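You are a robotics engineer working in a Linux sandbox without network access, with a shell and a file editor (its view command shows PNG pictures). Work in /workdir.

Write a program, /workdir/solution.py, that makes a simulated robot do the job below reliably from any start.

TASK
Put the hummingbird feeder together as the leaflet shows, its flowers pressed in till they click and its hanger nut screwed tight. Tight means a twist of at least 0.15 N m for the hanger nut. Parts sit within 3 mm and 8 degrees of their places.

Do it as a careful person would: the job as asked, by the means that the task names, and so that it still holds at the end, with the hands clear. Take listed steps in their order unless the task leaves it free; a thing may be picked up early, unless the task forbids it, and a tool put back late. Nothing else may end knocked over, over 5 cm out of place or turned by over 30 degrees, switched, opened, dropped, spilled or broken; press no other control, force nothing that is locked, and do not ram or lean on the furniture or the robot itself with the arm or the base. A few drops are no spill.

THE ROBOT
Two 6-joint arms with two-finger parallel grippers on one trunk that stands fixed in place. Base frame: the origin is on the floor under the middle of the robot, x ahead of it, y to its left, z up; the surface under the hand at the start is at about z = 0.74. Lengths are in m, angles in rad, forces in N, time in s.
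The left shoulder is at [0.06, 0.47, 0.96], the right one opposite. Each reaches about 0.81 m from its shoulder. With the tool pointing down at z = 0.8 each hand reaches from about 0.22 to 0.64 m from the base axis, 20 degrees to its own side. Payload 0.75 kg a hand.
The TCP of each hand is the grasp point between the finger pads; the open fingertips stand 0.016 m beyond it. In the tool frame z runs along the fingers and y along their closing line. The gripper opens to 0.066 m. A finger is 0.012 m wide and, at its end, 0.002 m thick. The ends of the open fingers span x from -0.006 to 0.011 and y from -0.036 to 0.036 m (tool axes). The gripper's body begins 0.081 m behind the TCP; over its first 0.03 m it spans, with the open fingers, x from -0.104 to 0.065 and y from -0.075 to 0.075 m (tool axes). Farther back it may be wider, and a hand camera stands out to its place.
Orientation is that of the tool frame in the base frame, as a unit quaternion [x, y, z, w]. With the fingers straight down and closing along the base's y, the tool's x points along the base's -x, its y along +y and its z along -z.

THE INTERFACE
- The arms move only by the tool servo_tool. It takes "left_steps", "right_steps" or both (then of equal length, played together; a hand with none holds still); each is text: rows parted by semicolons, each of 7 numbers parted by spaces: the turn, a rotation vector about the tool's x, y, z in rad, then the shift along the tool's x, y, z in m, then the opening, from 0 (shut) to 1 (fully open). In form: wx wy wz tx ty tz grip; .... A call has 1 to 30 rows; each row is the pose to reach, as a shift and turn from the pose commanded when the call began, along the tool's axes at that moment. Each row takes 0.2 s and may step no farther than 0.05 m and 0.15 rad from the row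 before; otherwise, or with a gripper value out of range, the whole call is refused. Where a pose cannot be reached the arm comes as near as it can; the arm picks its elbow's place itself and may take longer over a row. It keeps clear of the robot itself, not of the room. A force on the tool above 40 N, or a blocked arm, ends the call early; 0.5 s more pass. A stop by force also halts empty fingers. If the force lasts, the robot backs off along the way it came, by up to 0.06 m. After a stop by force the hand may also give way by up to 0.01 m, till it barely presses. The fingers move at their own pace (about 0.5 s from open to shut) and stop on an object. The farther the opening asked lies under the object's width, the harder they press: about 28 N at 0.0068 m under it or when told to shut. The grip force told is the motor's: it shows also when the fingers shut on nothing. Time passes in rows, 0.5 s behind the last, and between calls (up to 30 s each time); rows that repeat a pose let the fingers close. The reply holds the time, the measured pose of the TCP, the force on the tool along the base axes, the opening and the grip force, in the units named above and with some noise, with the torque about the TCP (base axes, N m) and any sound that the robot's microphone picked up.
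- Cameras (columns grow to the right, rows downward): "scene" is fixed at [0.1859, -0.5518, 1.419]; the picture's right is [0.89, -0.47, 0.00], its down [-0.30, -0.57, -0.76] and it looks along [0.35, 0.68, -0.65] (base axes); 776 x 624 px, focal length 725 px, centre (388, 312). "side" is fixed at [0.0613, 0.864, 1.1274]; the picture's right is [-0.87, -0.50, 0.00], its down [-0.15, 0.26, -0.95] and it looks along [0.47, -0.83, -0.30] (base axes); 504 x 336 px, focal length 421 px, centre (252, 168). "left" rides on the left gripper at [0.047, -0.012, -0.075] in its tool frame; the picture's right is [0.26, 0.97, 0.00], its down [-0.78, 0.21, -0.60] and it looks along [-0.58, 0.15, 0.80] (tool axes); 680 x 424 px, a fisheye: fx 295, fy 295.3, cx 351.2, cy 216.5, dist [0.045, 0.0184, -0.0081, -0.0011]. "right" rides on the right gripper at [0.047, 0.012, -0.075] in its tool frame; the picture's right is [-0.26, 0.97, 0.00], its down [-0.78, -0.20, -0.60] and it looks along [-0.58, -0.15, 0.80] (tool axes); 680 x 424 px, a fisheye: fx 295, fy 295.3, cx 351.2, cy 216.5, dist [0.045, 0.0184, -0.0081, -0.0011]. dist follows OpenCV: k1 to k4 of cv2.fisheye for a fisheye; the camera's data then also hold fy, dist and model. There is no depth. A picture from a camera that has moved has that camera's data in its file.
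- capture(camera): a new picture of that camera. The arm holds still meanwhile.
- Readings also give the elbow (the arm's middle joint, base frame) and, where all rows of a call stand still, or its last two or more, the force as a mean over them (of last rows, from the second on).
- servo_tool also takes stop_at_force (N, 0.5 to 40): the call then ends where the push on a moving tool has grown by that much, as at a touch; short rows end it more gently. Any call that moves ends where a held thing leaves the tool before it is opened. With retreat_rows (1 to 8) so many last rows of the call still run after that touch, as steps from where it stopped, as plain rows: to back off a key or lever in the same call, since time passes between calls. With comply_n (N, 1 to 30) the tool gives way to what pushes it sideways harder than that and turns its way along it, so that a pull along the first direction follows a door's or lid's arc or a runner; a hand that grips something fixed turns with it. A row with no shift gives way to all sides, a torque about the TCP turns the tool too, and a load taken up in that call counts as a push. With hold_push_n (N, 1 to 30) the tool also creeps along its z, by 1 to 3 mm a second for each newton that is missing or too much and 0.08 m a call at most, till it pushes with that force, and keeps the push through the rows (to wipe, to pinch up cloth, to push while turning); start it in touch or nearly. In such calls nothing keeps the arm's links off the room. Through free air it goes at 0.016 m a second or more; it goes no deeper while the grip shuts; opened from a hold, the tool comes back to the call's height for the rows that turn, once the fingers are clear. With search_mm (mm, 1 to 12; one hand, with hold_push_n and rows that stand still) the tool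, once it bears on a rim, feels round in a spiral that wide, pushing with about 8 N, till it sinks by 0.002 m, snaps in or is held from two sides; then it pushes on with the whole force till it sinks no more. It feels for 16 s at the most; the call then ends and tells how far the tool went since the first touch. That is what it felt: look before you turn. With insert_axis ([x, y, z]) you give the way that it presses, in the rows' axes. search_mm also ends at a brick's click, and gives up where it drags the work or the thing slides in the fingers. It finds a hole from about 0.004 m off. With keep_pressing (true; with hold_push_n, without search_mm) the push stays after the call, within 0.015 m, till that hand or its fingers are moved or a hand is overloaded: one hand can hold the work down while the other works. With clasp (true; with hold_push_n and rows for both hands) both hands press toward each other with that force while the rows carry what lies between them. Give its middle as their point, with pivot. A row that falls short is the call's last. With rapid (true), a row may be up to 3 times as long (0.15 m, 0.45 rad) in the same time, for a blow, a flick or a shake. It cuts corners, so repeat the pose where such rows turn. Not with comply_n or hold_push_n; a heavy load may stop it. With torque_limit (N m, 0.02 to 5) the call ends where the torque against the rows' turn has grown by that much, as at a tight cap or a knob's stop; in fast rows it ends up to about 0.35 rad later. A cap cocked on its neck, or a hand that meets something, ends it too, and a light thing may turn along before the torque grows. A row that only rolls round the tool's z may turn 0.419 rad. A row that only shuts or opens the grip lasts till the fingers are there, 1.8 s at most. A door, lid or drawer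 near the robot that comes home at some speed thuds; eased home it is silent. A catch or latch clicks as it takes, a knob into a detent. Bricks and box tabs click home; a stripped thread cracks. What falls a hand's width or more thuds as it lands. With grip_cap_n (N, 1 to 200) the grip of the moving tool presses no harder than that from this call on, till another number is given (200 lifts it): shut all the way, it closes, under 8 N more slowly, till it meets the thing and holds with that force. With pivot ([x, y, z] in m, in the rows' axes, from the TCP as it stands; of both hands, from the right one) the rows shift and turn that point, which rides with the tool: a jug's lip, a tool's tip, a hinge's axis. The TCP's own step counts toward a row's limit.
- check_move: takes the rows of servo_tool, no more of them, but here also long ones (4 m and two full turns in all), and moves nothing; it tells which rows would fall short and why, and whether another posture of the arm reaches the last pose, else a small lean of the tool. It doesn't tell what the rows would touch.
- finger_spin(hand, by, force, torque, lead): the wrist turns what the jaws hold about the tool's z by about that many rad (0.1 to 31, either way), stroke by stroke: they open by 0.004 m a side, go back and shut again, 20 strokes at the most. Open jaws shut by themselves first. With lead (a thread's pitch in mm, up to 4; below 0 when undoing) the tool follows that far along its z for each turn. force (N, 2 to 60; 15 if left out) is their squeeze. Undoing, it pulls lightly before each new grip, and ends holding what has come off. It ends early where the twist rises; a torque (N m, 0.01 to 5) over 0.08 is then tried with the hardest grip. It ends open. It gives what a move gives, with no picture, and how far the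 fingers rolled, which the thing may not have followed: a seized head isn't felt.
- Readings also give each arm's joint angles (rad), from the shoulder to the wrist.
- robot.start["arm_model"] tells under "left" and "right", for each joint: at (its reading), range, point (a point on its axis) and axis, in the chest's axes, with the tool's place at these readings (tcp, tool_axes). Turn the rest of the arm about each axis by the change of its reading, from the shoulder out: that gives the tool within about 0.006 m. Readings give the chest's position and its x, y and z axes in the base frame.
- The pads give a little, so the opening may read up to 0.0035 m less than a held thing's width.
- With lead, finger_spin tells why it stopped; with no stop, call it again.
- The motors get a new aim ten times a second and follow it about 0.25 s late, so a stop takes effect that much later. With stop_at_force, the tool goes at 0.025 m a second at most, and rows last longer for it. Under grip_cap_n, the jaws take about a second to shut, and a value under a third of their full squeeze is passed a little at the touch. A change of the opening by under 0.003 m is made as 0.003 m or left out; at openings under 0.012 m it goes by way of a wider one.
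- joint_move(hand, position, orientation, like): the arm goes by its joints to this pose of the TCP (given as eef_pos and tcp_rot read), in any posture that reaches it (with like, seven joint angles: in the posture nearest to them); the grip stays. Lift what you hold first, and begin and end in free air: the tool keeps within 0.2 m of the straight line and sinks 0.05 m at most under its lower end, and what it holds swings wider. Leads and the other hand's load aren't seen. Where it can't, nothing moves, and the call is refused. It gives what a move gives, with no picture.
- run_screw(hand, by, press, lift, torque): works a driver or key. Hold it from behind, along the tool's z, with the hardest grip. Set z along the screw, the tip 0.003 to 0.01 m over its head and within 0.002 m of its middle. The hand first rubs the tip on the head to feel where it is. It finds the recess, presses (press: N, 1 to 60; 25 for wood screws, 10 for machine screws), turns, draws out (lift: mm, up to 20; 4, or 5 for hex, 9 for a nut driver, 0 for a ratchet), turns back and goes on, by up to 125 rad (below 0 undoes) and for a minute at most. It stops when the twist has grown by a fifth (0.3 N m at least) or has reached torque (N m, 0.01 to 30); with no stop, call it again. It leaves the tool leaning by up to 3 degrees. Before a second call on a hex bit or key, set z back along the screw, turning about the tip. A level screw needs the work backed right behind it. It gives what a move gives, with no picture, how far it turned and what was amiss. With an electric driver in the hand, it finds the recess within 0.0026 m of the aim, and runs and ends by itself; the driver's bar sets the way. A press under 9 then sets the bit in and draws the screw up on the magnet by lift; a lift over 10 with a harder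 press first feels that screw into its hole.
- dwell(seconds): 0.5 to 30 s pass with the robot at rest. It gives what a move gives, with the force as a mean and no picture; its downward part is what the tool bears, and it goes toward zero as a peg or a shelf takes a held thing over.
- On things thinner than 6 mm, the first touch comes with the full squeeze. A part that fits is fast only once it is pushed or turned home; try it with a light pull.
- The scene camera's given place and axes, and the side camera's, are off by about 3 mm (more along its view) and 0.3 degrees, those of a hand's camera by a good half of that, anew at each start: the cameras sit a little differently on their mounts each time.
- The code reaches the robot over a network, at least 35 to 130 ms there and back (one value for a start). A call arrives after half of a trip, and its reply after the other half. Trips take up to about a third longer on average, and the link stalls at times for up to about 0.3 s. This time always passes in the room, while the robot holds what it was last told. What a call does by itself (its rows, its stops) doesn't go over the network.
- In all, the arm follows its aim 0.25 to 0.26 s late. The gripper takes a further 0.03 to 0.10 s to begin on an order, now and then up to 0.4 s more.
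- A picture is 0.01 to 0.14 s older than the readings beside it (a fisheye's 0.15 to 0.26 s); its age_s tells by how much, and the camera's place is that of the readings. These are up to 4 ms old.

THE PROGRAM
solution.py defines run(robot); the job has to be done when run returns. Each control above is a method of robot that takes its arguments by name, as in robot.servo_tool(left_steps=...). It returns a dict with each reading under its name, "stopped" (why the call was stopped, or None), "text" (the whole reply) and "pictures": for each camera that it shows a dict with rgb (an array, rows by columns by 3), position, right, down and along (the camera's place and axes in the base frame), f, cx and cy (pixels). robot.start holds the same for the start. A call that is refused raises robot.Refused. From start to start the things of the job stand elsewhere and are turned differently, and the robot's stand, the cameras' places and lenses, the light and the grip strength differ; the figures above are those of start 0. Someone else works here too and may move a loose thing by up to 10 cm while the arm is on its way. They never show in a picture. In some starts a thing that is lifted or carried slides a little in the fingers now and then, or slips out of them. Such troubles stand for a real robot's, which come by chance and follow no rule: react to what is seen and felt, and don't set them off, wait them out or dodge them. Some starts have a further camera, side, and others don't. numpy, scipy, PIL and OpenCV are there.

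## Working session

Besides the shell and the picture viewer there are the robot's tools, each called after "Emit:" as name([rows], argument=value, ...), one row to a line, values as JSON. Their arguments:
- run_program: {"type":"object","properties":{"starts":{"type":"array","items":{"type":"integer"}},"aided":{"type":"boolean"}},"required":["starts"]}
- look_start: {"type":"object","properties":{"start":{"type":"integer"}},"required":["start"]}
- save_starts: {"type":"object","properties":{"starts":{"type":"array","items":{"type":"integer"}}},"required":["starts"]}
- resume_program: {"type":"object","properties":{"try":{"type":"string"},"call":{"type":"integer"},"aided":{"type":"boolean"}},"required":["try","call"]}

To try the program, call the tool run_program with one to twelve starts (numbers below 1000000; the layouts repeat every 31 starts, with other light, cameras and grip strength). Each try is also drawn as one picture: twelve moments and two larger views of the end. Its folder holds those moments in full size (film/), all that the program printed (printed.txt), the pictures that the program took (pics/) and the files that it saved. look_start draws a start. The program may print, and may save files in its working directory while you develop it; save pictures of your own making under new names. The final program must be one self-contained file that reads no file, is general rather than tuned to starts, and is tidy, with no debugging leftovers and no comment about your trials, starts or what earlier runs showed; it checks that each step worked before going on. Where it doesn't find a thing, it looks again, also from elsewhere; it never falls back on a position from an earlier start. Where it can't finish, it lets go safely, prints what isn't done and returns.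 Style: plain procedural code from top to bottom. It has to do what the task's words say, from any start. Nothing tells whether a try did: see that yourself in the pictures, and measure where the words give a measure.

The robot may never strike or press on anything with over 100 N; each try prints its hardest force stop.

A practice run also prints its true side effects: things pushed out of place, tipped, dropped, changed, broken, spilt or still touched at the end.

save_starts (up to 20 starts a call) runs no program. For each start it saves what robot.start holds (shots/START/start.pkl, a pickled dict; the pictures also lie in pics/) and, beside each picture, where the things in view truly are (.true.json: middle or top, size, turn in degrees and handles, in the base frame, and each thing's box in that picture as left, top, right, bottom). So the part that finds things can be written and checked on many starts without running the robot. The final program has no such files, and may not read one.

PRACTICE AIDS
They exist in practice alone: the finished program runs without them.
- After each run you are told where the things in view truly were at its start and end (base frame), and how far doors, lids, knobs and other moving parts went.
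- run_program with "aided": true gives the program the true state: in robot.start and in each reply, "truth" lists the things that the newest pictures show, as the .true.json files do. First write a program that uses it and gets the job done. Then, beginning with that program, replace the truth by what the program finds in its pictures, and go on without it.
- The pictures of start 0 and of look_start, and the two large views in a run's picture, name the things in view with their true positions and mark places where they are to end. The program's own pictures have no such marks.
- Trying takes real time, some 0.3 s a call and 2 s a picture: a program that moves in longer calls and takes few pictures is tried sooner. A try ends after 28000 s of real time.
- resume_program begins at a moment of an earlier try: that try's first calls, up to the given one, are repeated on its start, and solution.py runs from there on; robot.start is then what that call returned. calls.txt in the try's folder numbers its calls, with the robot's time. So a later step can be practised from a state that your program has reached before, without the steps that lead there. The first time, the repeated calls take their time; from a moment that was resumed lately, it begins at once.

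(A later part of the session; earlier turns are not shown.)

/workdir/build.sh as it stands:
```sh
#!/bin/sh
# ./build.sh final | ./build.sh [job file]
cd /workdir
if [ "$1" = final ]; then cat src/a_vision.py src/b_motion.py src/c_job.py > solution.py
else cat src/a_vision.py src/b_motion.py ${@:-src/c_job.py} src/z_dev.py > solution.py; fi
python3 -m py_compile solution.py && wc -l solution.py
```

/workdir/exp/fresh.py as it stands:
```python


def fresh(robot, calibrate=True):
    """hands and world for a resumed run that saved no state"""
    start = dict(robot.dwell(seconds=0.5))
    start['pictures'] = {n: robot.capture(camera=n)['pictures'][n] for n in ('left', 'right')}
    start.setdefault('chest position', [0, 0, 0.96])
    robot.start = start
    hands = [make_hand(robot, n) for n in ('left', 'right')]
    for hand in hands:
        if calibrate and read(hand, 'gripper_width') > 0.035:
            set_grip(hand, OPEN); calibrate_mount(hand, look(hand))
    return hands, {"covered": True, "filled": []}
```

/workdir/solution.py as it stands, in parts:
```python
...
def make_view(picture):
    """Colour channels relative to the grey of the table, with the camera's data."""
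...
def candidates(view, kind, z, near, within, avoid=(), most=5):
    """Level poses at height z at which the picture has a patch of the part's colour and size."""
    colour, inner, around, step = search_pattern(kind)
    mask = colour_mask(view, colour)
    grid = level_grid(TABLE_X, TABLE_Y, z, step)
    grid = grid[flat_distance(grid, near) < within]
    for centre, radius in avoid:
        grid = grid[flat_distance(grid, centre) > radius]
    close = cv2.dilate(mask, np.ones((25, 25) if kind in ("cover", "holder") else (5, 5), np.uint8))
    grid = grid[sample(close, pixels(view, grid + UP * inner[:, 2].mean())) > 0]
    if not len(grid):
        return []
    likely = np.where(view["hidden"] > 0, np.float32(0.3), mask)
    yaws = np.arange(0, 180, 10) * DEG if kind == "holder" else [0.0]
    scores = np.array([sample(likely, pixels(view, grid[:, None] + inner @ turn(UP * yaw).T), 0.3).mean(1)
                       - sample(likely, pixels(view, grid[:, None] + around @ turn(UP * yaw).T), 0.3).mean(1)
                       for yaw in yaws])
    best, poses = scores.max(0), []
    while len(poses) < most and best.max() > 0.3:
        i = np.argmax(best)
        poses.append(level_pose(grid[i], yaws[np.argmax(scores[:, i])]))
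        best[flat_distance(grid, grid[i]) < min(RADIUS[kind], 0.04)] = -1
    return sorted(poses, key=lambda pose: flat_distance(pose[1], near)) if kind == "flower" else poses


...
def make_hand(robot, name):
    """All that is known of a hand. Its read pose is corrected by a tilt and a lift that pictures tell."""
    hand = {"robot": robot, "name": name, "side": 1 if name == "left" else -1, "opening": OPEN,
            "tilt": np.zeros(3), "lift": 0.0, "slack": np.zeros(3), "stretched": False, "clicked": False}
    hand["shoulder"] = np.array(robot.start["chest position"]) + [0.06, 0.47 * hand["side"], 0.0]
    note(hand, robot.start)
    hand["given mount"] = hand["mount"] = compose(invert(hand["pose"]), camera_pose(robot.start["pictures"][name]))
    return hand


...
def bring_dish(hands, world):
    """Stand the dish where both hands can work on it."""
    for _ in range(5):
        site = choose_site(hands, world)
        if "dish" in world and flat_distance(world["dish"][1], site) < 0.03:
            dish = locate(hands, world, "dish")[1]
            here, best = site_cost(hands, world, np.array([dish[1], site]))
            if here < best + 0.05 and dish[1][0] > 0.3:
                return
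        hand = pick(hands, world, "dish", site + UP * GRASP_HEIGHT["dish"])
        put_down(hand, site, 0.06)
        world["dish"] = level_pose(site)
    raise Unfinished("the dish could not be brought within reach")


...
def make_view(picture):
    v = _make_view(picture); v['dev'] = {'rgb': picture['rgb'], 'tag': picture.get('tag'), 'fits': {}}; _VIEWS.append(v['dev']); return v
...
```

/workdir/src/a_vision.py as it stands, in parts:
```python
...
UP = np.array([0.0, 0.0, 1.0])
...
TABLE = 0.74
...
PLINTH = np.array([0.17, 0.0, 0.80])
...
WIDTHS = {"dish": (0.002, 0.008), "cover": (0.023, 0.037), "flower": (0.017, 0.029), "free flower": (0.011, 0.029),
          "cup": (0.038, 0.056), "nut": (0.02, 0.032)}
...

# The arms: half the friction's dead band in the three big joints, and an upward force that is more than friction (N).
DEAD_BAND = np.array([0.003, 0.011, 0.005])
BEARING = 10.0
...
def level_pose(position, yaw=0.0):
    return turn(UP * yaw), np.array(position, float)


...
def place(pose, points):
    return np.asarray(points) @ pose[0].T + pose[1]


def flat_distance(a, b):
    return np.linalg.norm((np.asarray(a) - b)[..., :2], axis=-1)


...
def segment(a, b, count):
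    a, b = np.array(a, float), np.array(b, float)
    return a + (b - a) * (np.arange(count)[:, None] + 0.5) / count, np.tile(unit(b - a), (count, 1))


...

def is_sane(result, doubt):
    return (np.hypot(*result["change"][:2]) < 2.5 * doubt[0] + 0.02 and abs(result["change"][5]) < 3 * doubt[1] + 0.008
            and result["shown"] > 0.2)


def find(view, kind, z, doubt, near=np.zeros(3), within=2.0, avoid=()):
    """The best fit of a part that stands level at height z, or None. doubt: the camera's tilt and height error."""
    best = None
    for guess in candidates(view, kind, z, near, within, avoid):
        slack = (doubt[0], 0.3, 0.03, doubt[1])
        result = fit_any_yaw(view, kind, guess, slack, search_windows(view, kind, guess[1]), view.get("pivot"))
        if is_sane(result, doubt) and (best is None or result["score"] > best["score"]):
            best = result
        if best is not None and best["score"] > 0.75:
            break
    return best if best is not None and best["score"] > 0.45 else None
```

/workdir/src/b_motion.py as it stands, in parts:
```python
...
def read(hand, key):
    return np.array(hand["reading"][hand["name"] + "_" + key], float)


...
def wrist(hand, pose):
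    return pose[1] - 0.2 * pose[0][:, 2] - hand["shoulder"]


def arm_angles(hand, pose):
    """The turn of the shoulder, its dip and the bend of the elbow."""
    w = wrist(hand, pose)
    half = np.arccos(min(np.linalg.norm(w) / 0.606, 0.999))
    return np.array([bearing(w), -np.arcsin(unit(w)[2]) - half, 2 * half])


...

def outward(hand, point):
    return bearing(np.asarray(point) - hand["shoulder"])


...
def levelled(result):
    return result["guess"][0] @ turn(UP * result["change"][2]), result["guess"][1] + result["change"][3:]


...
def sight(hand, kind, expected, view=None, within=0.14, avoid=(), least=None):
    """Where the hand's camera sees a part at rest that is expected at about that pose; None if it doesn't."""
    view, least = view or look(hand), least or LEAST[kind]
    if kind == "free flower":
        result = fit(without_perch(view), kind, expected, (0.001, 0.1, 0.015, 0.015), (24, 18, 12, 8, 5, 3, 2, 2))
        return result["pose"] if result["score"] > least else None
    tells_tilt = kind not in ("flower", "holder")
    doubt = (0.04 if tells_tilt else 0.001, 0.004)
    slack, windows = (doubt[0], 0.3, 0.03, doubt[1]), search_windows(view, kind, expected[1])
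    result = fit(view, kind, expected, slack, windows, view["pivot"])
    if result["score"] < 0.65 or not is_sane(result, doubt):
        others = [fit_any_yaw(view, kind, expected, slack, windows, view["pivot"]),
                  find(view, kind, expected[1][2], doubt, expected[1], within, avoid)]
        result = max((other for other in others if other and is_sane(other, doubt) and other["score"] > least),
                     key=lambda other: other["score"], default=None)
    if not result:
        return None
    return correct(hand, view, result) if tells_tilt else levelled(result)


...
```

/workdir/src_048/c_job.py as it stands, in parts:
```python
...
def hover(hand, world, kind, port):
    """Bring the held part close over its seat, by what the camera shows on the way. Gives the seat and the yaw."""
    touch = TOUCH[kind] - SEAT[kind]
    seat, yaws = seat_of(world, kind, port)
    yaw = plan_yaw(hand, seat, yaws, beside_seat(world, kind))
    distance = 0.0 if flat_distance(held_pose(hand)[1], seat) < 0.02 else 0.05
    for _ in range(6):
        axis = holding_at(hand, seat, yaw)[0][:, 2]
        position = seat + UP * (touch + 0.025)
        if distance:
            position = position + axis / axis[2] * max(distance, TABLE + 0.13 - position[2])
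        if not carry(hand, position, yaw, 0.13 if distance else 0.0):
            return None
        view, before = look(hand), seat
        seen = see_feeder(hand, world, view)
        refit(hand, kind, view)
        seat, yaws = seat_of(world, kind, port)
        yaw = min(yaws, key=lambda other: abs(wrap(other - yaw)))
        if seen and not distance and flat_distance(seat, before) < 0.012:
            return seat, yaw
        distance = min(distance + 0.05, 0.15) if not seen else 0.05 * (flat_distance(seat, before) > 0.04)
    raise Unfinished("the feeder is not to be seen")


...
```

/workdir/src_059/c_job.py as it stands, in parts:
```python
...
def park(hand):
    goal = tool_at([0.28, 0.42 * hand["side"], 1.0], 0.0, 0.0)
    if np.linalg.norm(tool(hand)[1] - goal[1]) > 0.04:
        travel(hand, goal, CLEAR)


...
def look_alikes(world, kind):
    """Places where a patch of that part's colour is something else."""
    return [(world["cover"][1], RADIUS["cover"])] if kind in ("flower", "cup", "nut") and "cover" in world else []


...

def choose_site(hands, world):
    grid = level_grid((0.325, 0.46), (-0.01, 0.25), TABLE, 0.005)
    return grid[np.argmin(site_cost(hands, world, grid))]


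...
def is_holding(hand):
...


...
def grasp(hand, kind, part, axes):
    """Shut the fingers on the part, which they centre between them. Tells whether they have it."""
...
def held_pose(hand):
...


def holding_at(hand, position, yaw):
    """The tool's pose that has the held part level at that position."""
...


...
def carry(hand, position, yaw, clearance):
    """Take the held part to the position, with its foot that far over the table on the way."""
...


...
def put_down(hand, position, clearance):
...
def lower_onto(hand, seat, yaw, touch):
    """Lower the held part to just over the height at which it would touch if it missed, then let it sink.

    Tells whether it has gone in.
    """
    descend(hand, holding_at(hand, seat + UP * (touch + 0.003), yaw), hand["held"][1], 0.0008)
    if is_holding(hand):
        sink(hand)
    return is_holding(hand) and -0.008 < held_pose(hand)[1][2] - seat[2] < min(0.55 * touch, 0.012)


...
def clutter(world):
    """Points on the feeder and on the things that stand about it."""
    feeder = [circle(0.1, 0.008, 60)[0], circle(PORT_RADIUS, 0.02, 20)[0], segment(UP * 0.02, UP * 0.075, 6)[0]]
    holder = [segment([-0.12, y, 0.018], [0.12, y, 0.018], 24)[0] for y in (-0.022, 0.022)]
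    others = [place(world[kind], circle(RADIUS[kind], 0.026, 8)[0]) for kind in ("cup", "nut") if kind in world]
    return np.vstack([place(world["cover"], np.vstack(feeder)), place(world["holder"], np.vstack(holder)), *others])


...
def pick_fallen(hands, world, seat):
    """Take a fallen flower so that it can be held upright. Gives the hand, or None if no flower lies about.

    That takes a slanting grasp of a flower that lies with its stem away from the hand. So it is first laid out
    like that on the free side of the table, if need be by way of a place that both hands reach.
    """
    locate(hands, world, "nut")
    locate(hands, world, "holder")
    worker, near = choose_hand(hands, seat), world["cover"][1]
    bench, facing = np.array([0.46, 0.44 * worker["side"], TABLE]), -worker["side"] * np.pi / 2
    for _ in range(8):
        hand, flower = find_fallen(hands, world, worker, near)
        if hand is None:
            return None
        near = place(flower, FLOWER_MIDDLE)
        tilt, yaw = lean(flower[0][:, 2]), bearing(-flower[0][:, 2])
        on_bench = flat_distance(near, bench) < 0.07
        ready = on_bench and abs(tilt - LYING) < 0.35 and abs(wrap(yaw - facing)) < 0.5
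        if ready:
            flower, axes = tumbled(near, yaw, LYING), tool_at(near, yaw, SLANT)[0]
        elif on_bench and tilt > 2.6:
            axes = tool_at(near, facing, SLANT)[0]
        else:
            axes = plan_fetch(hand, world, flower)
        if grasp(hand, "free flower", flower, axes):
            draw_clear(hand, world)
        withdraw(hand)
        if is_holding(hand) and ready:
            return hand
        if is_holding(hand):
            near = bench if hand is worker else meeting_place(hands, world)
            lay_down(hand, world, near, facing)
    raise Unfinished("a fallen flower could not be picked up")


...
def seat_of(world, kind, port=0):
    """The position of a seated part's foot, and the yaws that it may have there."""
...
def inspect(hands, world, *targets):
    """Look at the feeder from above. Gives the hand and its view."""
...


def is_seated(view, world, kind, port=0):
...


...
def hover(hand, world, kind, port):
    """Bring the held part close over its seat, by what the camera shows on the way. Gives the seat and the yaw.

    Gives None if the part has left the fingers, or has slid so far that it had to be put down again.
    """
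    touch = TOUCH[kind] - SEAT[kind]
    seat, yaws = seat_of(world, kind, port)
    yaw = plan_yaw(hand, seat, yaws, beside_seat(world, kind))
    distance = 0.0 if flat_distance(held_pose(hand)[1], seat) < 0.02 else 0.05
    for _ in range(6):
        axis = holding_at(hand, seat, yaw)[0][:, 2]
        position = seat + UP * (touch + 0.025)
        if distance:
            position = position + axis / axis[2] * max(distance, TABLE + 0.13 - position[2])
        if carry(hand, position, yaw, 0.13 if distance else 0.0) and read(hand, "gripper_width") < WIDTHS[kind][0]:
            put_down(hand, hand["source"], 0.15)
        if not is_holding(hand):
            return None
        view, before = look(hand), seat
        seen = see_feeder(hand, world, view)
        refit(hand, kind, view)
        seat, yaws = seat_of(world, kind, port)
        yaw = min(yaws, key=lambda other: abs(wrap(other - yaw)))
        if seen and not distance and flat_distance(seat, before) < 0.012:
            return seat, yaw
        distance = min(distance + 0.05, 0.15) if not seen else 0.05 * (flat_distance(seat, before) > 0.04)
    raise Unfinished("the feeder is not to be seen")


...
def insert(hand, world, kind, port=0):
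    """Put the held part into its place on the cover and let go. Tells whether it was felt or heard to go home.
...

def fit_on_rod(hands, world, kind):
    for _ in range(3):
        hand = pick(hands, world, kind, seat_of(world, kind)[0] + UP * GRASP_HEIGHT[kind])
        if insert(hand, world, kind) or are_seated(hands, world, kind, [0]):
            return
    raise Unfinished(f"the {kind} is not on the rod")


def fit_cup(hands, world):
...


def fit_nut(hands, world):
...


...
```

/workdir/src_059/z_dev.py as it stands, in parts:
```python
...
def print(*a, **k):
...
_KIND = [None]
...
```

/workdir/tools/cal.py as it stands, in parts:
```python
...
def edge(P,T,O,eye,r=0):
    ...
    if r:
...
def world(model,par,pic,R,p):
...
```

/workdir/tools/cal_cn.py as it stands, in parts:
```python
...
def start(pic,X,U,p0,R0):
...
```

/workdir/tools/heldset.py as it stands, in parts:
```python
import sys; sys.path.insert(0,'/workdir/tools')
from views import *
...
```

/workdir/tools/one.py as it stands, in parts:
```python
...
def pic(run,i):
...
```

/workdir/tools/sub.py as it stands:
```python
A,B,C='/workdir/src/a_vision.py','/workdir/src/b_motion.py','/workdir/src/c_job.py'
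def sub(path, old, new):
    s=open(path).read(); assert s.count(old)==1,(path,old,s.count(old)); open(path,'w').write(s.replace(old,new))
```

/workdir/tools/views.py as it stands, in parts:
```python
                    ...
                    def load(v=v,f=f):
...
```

View /workdir/view/m.png

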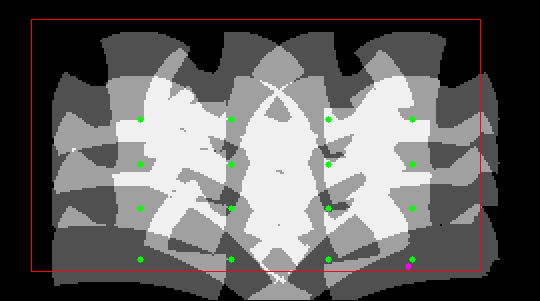

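```bash
cd /workdir; cat > /tmp/edit.py <<'E'
import sys; sys.path.insert(0,'/workdir/tools')
from sub import *
sub(A,'''def is_sane(result, doubt):
    return (np.hypot(*result["change"][:2]) < 2.5 * doubt[0] + 0.02 and abs(result["change"][5]) < 3 * doubt[1] + 0.008
            and result["shown"] > 0.2)''','''def is_sane(result, kind, doubt):
    return (np.hypot(*result["change"][:2]) < 2.5 * doubt[0] + 0.02 and abs(result["change"][5]) < 3 * doubt[1] + 0.008
            and result["shown"] > (0.18 if kind == "cover" else 0.3))''')
sub(A,'if is_sane(result, doubt) and (best','if is_sane(result, kind, doubt) and (best')
sub(B,'or not is_sane(result, doubt):','or not is_sane(result, kind, doubt):')
sub(B,'if other and is_sane(other, doubt) and','if other and is_sane(other, kind, doubt) and')
sub(A,'''# The arms: half the friction's dead band in the three big joints, and an upward force that is more than friction (N).
''','''# The arms: the span from shoulder to wrist when straight, half the friction's dead band in the three big joints,
# and an upward force that is more than friction (N).
SPAN = 0.606
''')
sub(B,'np.linalg.norm(w) / 0.606','np.linalg.norm(w) / SPAN')
sub(B,'''def outward(hand, point):''','''def is_in_reach(hand, pose):
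    return np.linalg.norm(wrist(hand, pose)) < SPAN - 0.005


def outward(hand, point):''')
sub(C,'''    return is_holding(hand) and -0.008 < held_pose(hand)[1][2] - seat[2] < min(0.55 * touch, 0.012)''',
'''    off = held_pose(hand)[1] - seat
    return is_holding(hand) and flat_distance(off, 0.0) < 0.009 and -0.008 < off[2] < min(0.55 * touch, 0.012)''')
sub(C,'''def choose_site(hands, world):''','''def bench(hand):
    """A place on the free part of the table, in front of that arm."""
    return np.array([0.46, 0.44 * hand["side"], TABLE])


def choose_site(hands, world):''')
sub(C,'''    """Points on the feeder and on the things that stand about it."""''','''    """Points on the feeder, on the things that stand about it and on the plinth's edge."""''')
sub(C,'''    return np.vstack([place(world["cover"], np.vstack(feeder)), place(world["holder"], np.vstack(holder)), *others])''',
'''    others += [segment(PLINTH - [0, 0.5, drop], PLINTH + [0, 0.5, -drop], 100)[0] for drop in (0.0, 0.035)]
    return np.vstack([place(world["cover"], np.vstack(feeder)), place(world["holder"], np.vstack(holder)), *others])''')
sub(C,'''    bench, facing = np.array([0.46, 0.44 * worker["side"], TABLE]), -worker["side"] * np.pi / 2
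''','''    facing = -worker["side"] * np.pi / 2
''')
sub(C,'on_bench = flat_distance(near, bench) < 0.07','on_bench = flat_distance(near, bench(worker)) < 0.07')
sub(C,'near = bench if hand is worker','near = bench(worker) if hand is worker')
sub(C,'''    Gives None if the part has left the fingers, or has slid so far that it had to be put down again.
''','''    Gives None if the part has left the fingers, or lies in them so badly that it has been put down for a new grasp.
    If the closest view fails twice, the one from higher up has to do.
''')
sub(C,'''    for _ in range(6):
        axis = holding_at(hand, seat, yaw)[0][:, 2]''','''    for attempt in range(7):
        axis = holding_at(hand, seat, yaw)[0][:, 2]''')
sub(C,'''        if carry(hand, position, yaw, 0.13 if distance else 0.0) and read(hand, "gripper_width") < WIDTHS[kind][0]:
            put_down(hand, hand["source"], 0.15)
        if not is_holding(hand):
            return None
''','''        if not carry(hand, position, yaw, 0.13 if distance else 0.0):
            return None
''')
sub(C,'''        if seen and not distance and flat_distance(seat, before) < 0.012:
            return seat, yaw
''','''        if read(hand, "gripper_width") < WIDTHS[kind][0] or not is_in_reach(hand, holding_at(hand, seat, yaw)):
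            put_down(hand, bench(hand), 0.15)
            if kind != "flower":
                world[kind] = level_pose(bench(hand))
            return None
        if (seen or attempt > 1) and not distance and flat_distance(seat, before) < 0.012:
            return seat, yaw
''')
sub(C,'''def fit_on_rod(hands, world, kind):
    for _ in range(3):''','''def fit_on_rod(hands, world, kind):
    for _ in range(5):''')
E
timeout 60 python3 /tmp/edit.py </dev/null; ./build.sh final; timeout 60 python3 /tmp/lint.py </dev/null; awk 'length>120{print FILENAME": "FNR}' src/[abc]*.py; cat exp/e_nut.py; sed -n 495,520p runs/060_start163/calls.txt | tr '\n' ';'; ls runs/060_start163/pics/*.png | grep -v /000_ | awk '{print NR-1, $0}' | sed 's/runs.060_start163.pics.//' | sed -n 76,100p | tr '\n' ' '
```

```text
1531 solution.py
unused globals {'run'}
120


_pick = pick
_done = [not RING]
def pick(hands, world, kind, target):
    hand = _pick(hands, world, kind, target)
    if not _done[0]:
        _done[0] = True
        sink(hand); let_go(hand, 0.06)
        move(hand, shifted(tool(hand), UP * 0.026), 0.01, 2)
        print('F ring grip', set_grip(hand, 0.0))
        rise(hand, 0.035)
    return hand


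def run(robot):
    hands, world = load_state(STATE, robot)
    try:
        fit_nut(hands, world)
        print('F nut on', _tstr('nut', world['cover'][1]))
        if not RING: screw_nut(hands, world)
    except Unfinished as e:
        print('F unfinished', e)
    for hand in hands: park(hand)
495 716.7 s capture;496 718.2 s servo_tool;497 719.1 s servo_tool;498 720.1 s servo_tool;499 720.7 s capture;500 721.7 s servo_tool;501 723.1 s servo_tool;502 724.3 s servo_tool;503 724.8 s capture;504 727.0 s servo_tool;505 728.0 s servo_tool;506 731.7 s servo_tool;507 735.1 s servo_tool;508 735.6 s capture;509 739.0 s servo_tool;510 743.4 s servo_tool;511 743.9 s capture;512 747.1 s servo_tool;513 747.6 s capture;514 748.7 s servo_tool;515 750.1 s servo_tool;516 750.9 s servo_tool;517 752.9 s capture;518 754.8 s servo_tool;519 756.9 s capture;520 758.6 s servo_tool;75 498_left.png 76 501_right.png 77 503_right.png 78 505_right.png 79 510_right.png 80 519_right.png 81 522_right.png 82 524_right.png 83 542_right.png 84 544_right.png 85 546_right.png 86 550_right.png 87 554_right.png 88 559_left.png 89 562_right.png 90 564_right.png 91 569_right.png 92 571_right.png 93 573_right.png 94 578_right.png 95 585_right.png 96 588_right.png 97 590_right.png 98 616_right.png 99 636_left.png 
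```

```bash
cd /workdir; cat > /tmp/edit.py <<'E'
import sys; sys.path.insert(0,'/workdir/tools')
from sub import *
sub(B,'< SPAN - 0.005','< SPAN - 0.003')
sub(C,'''        if read(hand, "gripper_width") < WIDTHS[kind][0] or not is_in_reach(hand, holding_at(hand, seat, yaw)):
''','''        is_over = (seen or attempt > 1) and not distance and flat_distance(seat, before) < 0.012
        falls_short = is_over and not is_in_reach(hand, holding_at(hand, seat + UP * touch, yaw))
        if falls_short or read(hand, "gripper_width") < WIDTHS[kind][0]:
''')
sub(C,'''        if (seen or attempt > 1) and not distance and flat_distance(seat, before) < 0.012:
            return seat, yaw
''','''        if is_over:
            return seat, yaw
''')
E
timeout 60 python3 /tmp/edit.py </dev/null
cat > exp/e_plinth.py <<'E'


_in_reach, _forced = is_in_reach, set()
def is_in_reach(hand, pose):
    if _KIND[0] in ('cup', 'nut') and _KIND[0] not in _forced:
        _forced.add(_KIND[0]); print('F forced set-aside', _KIND[0])
        return False
    return _in_reach(hand, pose)


def run(robot):
    hands, world = fresh(robot)
    world.update(cover=level_pose([0.317, -0.007, 0.767]), holder=level_pose([0.486, -0.175, TABLE], -1.7), cup=level_pose([0.609, -0.116, TABLE]), nut=level_pose([0.655, -0.216, TABLE]))
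    world['flower'] = level_pose([0.486, -0.175, 0.749])
    try:
        inspect(hands[:1], world); park(hands[0])
        view = inspect(hands[1:], world)[1]
        world['filled'] = [p for p in range(5) if is_seated(view, world, 'flower', p)]
        print('F filled', world['filled'])
        port = [p for p in range(5) if p not in world['filled']][0]
        hand = pick_fallen(hands, world, seat_of(world, 'flower', port)[0])
        print('F picked', hand is not None)
        if hand: print('F inserted', insert(hand, world, 'flower', port))
    except Unfinished as e:
        print('F unfinished', e)
    try:
        fit_cup(hands, world); print('F cup on')
        fit_nut(hands, world); print('F nut on')
    except Unfinished as e:
        print('F unfinished', e)
    for hand in hands: park(hand)
E
./build.sh src/c_job.py exp/fresh.py exp/e_plinth.py; grep -n capture runs/060_start164/calls.txt | sed -n 56,61p
```

```text
1703 solution.py
241:241 355.7 s capture
244:244 358.9 s capture
249:249 366.6 s capture
252:252 375.2 s capture
255:255 383.8 s capture
258:258 387.1 s capture
```

Emit:
resume_program(try="060_start164", call=252, aided=false)

```text
start 164: the program ran to its end; ended at 920 s after 264 calls; force stops 0; side effects: none; picture: runs/062_start164/film.png
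truly, at the start (base frame, m): feeder dish middle [0.499, 0.145, 0.789], turned -91.0 degrees; feeder cover middle [0.518, 0.378, 0.755], turned -91.0 degrees; ant moat cup middle [0.609, -0.116, 0.754], turned -105.0 degrees; flower port middle [0.513, -0.08, 0.761], turned -98.0 degrees; flower port middle [0.506, -0.127, 0.761], turned -98.0 degrees; flower port middle [0.5, -0.173, 0.761], turned -98.0 degrees; flower port middle [0.493, -0.22, 0.761], turned -98.0 degrees; flower port middle [0.486, -0.266, 0.761], turned -98.0 degrees; hanger nut middle [0.655, -0.216, 0.766], turned -118.0 degrees; flower holder middle [0.5, -0.173, 0.749], turned -98.0 degrees
truly, at the end (base frame, m): feeder dish middle [0.315, -0.013, 0.789], turned -113.0 degrees; feeder cover middle [0.314, -0.013, 0.782], turned -139.0 degrees; ant moat cup middle [0.315, -0.013, 0.811], turned -144.0 degrees; flower port middle [0.342, 0.033, 0.784], turned -65.0 degrees; flower port middle [0.279, 0.028, 0.784], turned -67.0 degrees; flower port middle [0.367, -0.026, 0.784], turned -70.0 degrees; flower port middle [0.264, -0.034, 0.784], turned -68.0 degrees; flower port middle [0.319, -0.067, 0.784], turned 150.0 degrees; hanger nut middle [0.315, -0.013, 0.858], turned -161.0 degrees; flower holder middle [0.496, -0.175, 0.749], turned -98.0 degrees
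F filled [0, 1, 2, 3]
F#52 found right [ 184.7 -319.4  750.2] tilt 166 stem 110 true none
F#72 grasp True w16.3 yaw 0 tilt -25 F[4.2 0.6 4.6] true none
F#85 laid yaw -76 tilt 45 true none
F#89 found right [ 453.4 -441.3  751.6] tilt 75 stem 104 true none
F#104 grasp True w23.0 yaw 104 tilt 50 F[-6.1  2.1  2.7] true none
F picked True
F inserted True
F forced set-aside cup
F cup on
F forced set-aside nut
F nut on
```

View /workdir/runs/062_start164/film.png

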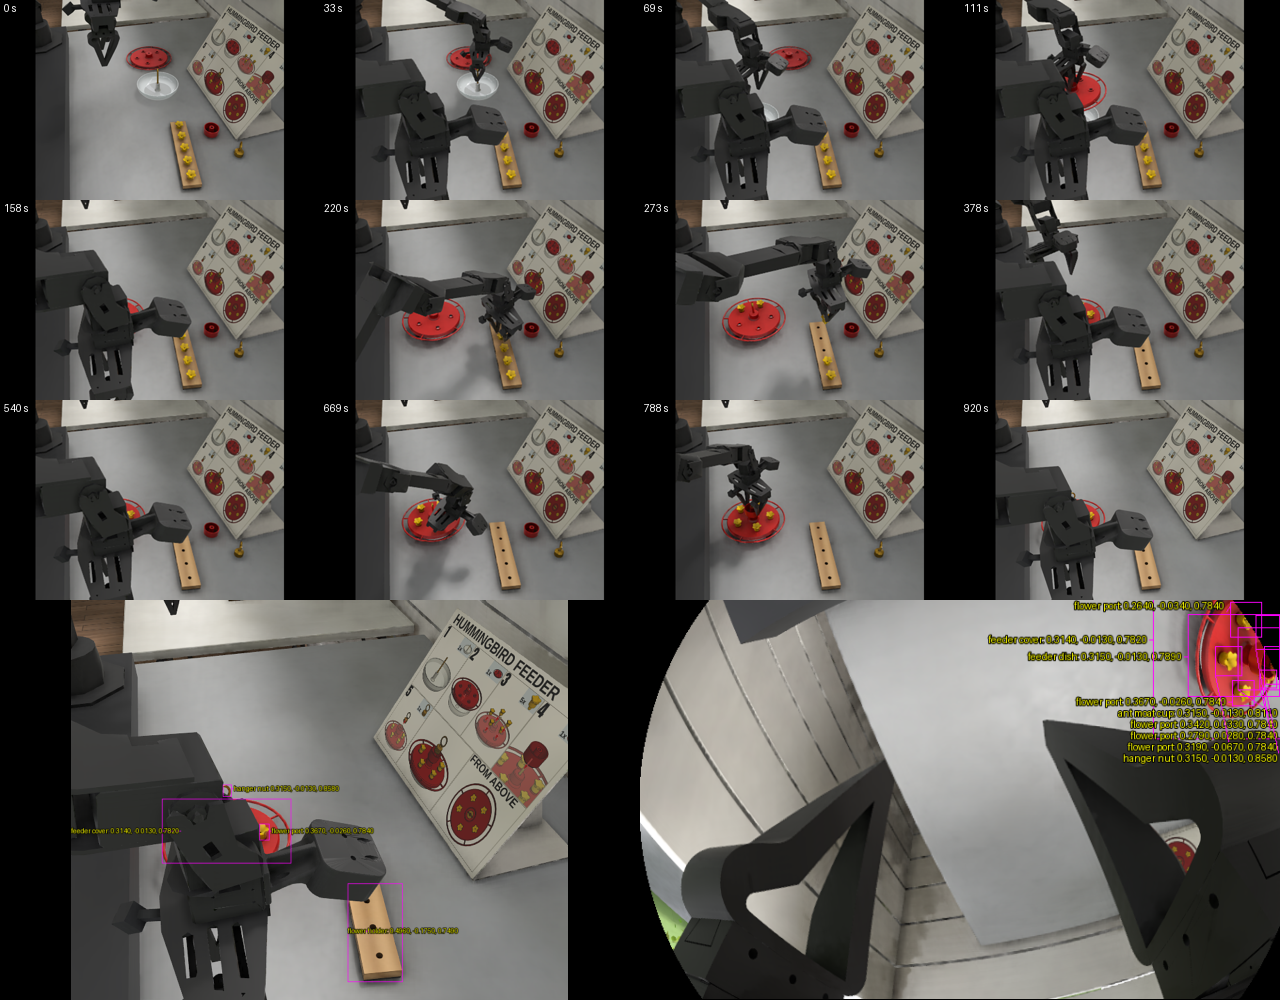

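```bash
cd /workdir; cp -r src src_062; grep -v "^   \[" runs/062_start164/dev.txt | cut -c1-190 | tail -60
```

```text
#12 locate cover right [318.3  -6.3 767. ] sc 0.72 true none lift 2.0 tilt [0.8 0.4]
   seated? flower 0 True 0.82
   seated? flower 1 True 0.82 0.92
   seated? flower 2 True 0.82 0.92 0.89
   seated? flower 3 True 0.82 0.92 0.89 0.93
   seated? flower 4 False 0.82 0.92 0.89 0.93 0.14
F filled [0, 1, 2, 3]
#14 locate nut right [ 657.6 -216.6  740. ] sc 0.94 true none lift 1.5 tilt [ 0.1 -0. ]
#17 locate holder right [ 498.3 -175.9  741.5] sc 0.86 true none lift 1.5 tilt [ 0.1 -0. ]
F#52 found right [ 184.7 -319.4  750.2] tilt 166 stem 110 true none
#71  reach free flower tilt 25 [1.9 0.4 8. ] sc 0.23
F#72 grasp True w16.3 yaw 0 tilt -25 F[4.2 0.6 4.6] true none
F#85 laid yaw -76 tilt 45 true none
F#89 found right [ 453.4 -441.3  751.6] tilt 75 stem 104 true none
#103  reach free flower tilt 50 [ 3.2 -0.2  9.8] sc 0.75
F#104 grasp True w23.0 yaw 104 tilt 50 F[-6.1  2.1  2.7] true none
F picked True
#108  refit flower w22.8 True d[-0.6  2.8 -1. ] rot[ -1.6   0.2 -14.2] sc 0.71 / cover 0.64
#110  refit flower w22.8 True d[-1.4 -0.4 -0.7] rot[  7.1   0.  -14.5] sc 0.76 / cover 0.48
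#110  hover est [ 1.5  1.2 34.3] tilt 7.8
#116  lowered flower True end [-0.3  1.7 -0.8]
F inserted True
#124 locate cup right [ 612.3 -114.1  740. ] sc 0.96 true none lift 3.4 tilt [0.6 0.2]
#133  reach cup tilt 27 [3.2 1.3 7.8] sc 0.96
#136  refit cup w45.5 True d[ 0.2 -0.3 -0.1] rot[ 0.2  0.  -0.1] sc 0.90 / cover 
#139  refit cup w45.5 True d[ 0.4 -0.3 -0.2] rot[ 0.2  0.1 -0.1] sc 0.79 / cover 0.53
#141  refit cup w45.5 True d[ 0.3 -0.3 -0.1] rot[ 0.2  0.1 -0.1] sc 0.76 / cover 0.50
F forced set-aside cup
#155 locate cover right [317.5  -6.2 767. ] sc 0.69 true none lift 2.0 tilt [0.7 0.4]
   seated? cup 0 False 0.15
#158 locate cover left [322.4  -0.3 767. ] sc 0.71 true none lift 5.2 tilt [-0.1 -1.9]
   seated? cup 0 False 0.17
#161 locate cup right [ 461.8 -441.6  740. ] sc 0.93 true none lift 3.7 tilt [0.6 0.3]
#172  reach cup tilt 2 [ 3.4 -0.3  8.3] sc 0.82
#175  refit cup w46.8 True d[ 0.  -0.3  0.1] rot[ 0.1  0.1 -0. ] sc 0.74 / cover 
#178  refit cup w46.8 True d[ 0.1 -0.3 -0. ] rot[ 0.   0.1 -0. ] sc 0.67 / cover 0.54
#180  refit cup w46.8 True d[ 0.2 -0.2 -0.1] rot[ 0.   0.1 -0. ] sc 0.63 / cover 0.53
#180  hover est [-0.4 -2.1 65.5] tilt 0.7
#188  lowered cup True end [-0.6 -0.3  1.3]
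== state fit_on_rodcup at call 192
F cup on
#195 locate nut right [ 657.1 -216.8  740. ] sc 0.91 true none lift 0.8 tilt [ 0.  -0.1]
#203  reach nut tilt 25 [3.6 0.  7.3] sc 0.74
#206  refit nut w24.4 True d[ 0.8 -0.7 -0.3] rot[1.2 0.1 2. ] sc 0.74 / cover 
#209  refit nut w24.4 True d[ 0.9 -0.7 -0.4] rot[1.2 0.  2.1] sc 0.74 / cover 0.68
#211  refit nut w24.4 True d[ 1.  -0.7 -0.6] rot[1.4 0.1 2.4] sc 0.70 / cover 0.56
F forced set-aside nut
#225 locate cover right [315.7  -9.9 767. ] sc 0.67 true none lift 1.9 tilt [0.6 0.4]
   seated? nut 0 False 0.17
#228 locate cover left [320.4  -3.3 767. ] sc 0.69 true none lift 5.6 tilt [ 0.1 -1.8]
   seated? nut 0 False 0.08
#231 locate nut right [ 455.8 -438.8  740. ] sc 0.93 true none lift 1.3 tilt [1.6 0.8]
#240  reach nut tilt 0 [ 1.6 -0.4  8. ] sc 0.81
#243  refit nut w24.4 True d[-0.7  0.1  0.1] rot[0.2 0.  2.5] sc 0.64 / cover 
#246  refit nut w24.4 True d[-0.8  0.2  0.1] rot[0.1 0.1 2.6] sc 0.72 / cover 0.65
#248  refit nut w24.4 True d[-0.8  0.2  0.1] rot[0.2 0.  2.9] sc 0.70 / cover 0.63
#248  hover est [ 3.9 -1.1 32.7] tilt 0.4
#258  lowered nut True end [ 0.7 -0.4  1.9]
== state fit_on_rodnut at call 262
F nut on
```

```bash
cd /workdir/tools; cat > /tmp/false.py <<'E'
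import sys; sys.path.insert(0,'/workdir/tools')
from one import *
names={'dish': 'feeder dish', 'cover': 'feeder cover', 'cup': 'ant moat cup', 'nut': 'hanger nut', 'holder': 'flower holder'}
far={}
for n in range(31):
    t=json.load(open(glob.glob('/workdir/shots/%d/pics/*scene*.true.json'%n)[0]))
    if n==0: print(str(t)[:300])
    break
for run in sorted(glob.glob('/workdir/runs/0[56][0689]_start*')):
    n=int(run.split('start')[1]); fs=[f for f in sorted(glob.glob(run+'/pics/*.png')) if not os.path.basename(f).startswith('000_')]
    i=[k for k,f in enumerate(fs) if 'scene' in f]
    if not i: continue
    v=pic(os.path.basename(run),i[0]); world={}; s=''
    for kind in ("cover", "dish", "holder", "cup", "nut"):
        r=find(v,kind,TABLE,(0.002,0.001),avoid=look_alikes(world,kind))
        if r:
            world[kind]=levelled(r); p=world[kind][1]; d=flat_distance(abs(p),[.06,.47,0]); far.setdefault(kind,[]).append(d)
            if d>.7 or r['score']<.55: s+=' %s %s d%.2f sc%.2f'%(kind,p[:2]*1e3,d,r['score'])
        else: s+=' NO '+kind
    if s: print(n,s)
E
timeout 500 python3 /tmp/false.py </dev/null
```

```text
{'time_s': 0.0, 'things': [{'name': 'feeder dish', 'centre': [0.535, 0.095, 0.789], 'size': [0.157, 0.157, 0.098], 'yaw': -121.0, 'tilt': 0, 'foot_top_z': [0.74, 0.838], 'box': [341, 282, 457, 370]}, {'name': 'feeder cover', 'centre': [0.42, 0.371, 0.755], 'size': [0.205, 0.205, 0.03], 'yaw': -109.0
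125  NO holder cup [637.  -70.5] d0.70 sc0.94
126  NO nut
152  holder [ 414.6 -117.5] d0.50 sc0.54
131  holder [ 348.5 -119.2] d0.45 sc0.55
132  NO nut
133  holder [ 499.6 -171.8] d0.53 sc0.50
134  NO cup NO nut
135  NO dish NO holder NO cup nut [ 423.5 -193.8] d0.46 sc0.48
136  NO dish NO holder NO cup
137  NO holder NO nut
139  cover [520.7 387.6] d0.47 sc0.53 NO dish holder [ 449.6 -179.4] d0.49 sc0.48
140  NO dish NO holder NO nut
144  NO cover NO dish
146  NO dish NO holder NO cup NO nut
147  NO cover NO dish
149  holder [ 343.3 -149.2] d0.43 sc0.50
150  NO cup
151  NO cup nut [ 298.6 -240.5] d0.33 sc0.48
154  NO nut
155  NO holder
156  NO holder NO nut
157  NO holder NO nut
158  NO holder
159  cover [447.5 354.7] d0.40 sc0.54
160  NO holder cup [603. -23.] d0.70 sc0.59
163  NO holder cup [741.3 143.8] d0.76 sc0.48
164  NO cover
166  NO cup NO nut
167  NO cover
```

```bash
cd /workdir; cat > /tmp/edit.py <<'E'
import sys; sys.path.insert(0,'/workdir/tools')
from sub import *
sub(A,'''# The arms: the span from shoulder to wrist when straight, half the friction's dead band in the three big joints,
# and an upward force that is more than friction (N).
SPAN = 0.606
''','''# The arms: the left shoulder's place on the chest, the span from there to the wrist when straight, how far off a part
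# can be grasped, half the friction's dead band in the three big joints, and an upward force beyond friction (N).
SHOULDER = np.array([0.06, 0.47, 0.0])
SPAN = 0.606
REACH = 0.74
''')
sub(A,'''    """Level poses at height z at which the picture has a patch of the part's colour and size."""''',
'''    """Level poses at height z, within an arm's reach, at which the picture has a patch of the part's colour and size."""'''.replace("within an arm's reach","within reach"))
sub(A,'''    grid = grid[flat_distance(grid, near) < within]
''','''    grid = grid[(flat_distance(grid, near) < within) & (flat_distance(abs(grid), SHOULDER) < REACH)]
''')
sub(B,'''np.array(robot.start["chest position"]) + [0.06, 0.47 * hand["side"], 0.0]''','''robot.start["chest position"] + SHOULDER * [1, hand["side"], 1]''')
E
timeout 60 python3 /tmp/edit.py </dev/null; ./build.sh final; timeout 60 python3 /tmp/lint.py </dev/null; awk 'length>120{print FILENAME": "FNR}' src/[abc]*.py
timeout 100 python3 -c "
import pickle,solution as S
class R: start=pickle.load(open('shots/0/start.pkl','rb'))
for n in ('left','right'): print(S.make_hand(R,n)['shoulder'])
v=S.make_view(R.start['pictures']['scene'])
for k in ('cover','dish','holder','cup','nut'):
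    r=S.find(v,k,S.TABLE,(0.002,0.001)); print(k, r and r['pose'][1].round(3))
" </dev/null; rm -rf src_063; cp -r src src_063; cp solution.py final_063.py
```

```text
1535 solution.py
unused globals {'run'}
120
[0.0598 0.4702 0.9602]
[ 0.0598 -0.4698  0.9602]
cover [0.431 0.38  0.74 ]
dish [0.544 0.099 0.742]
holder [ 0.488 -0.152  0.74 ]
cup [ 0.582 -0.103  0.739]
nut [ 0.592 -0.216  0.74 ]
```

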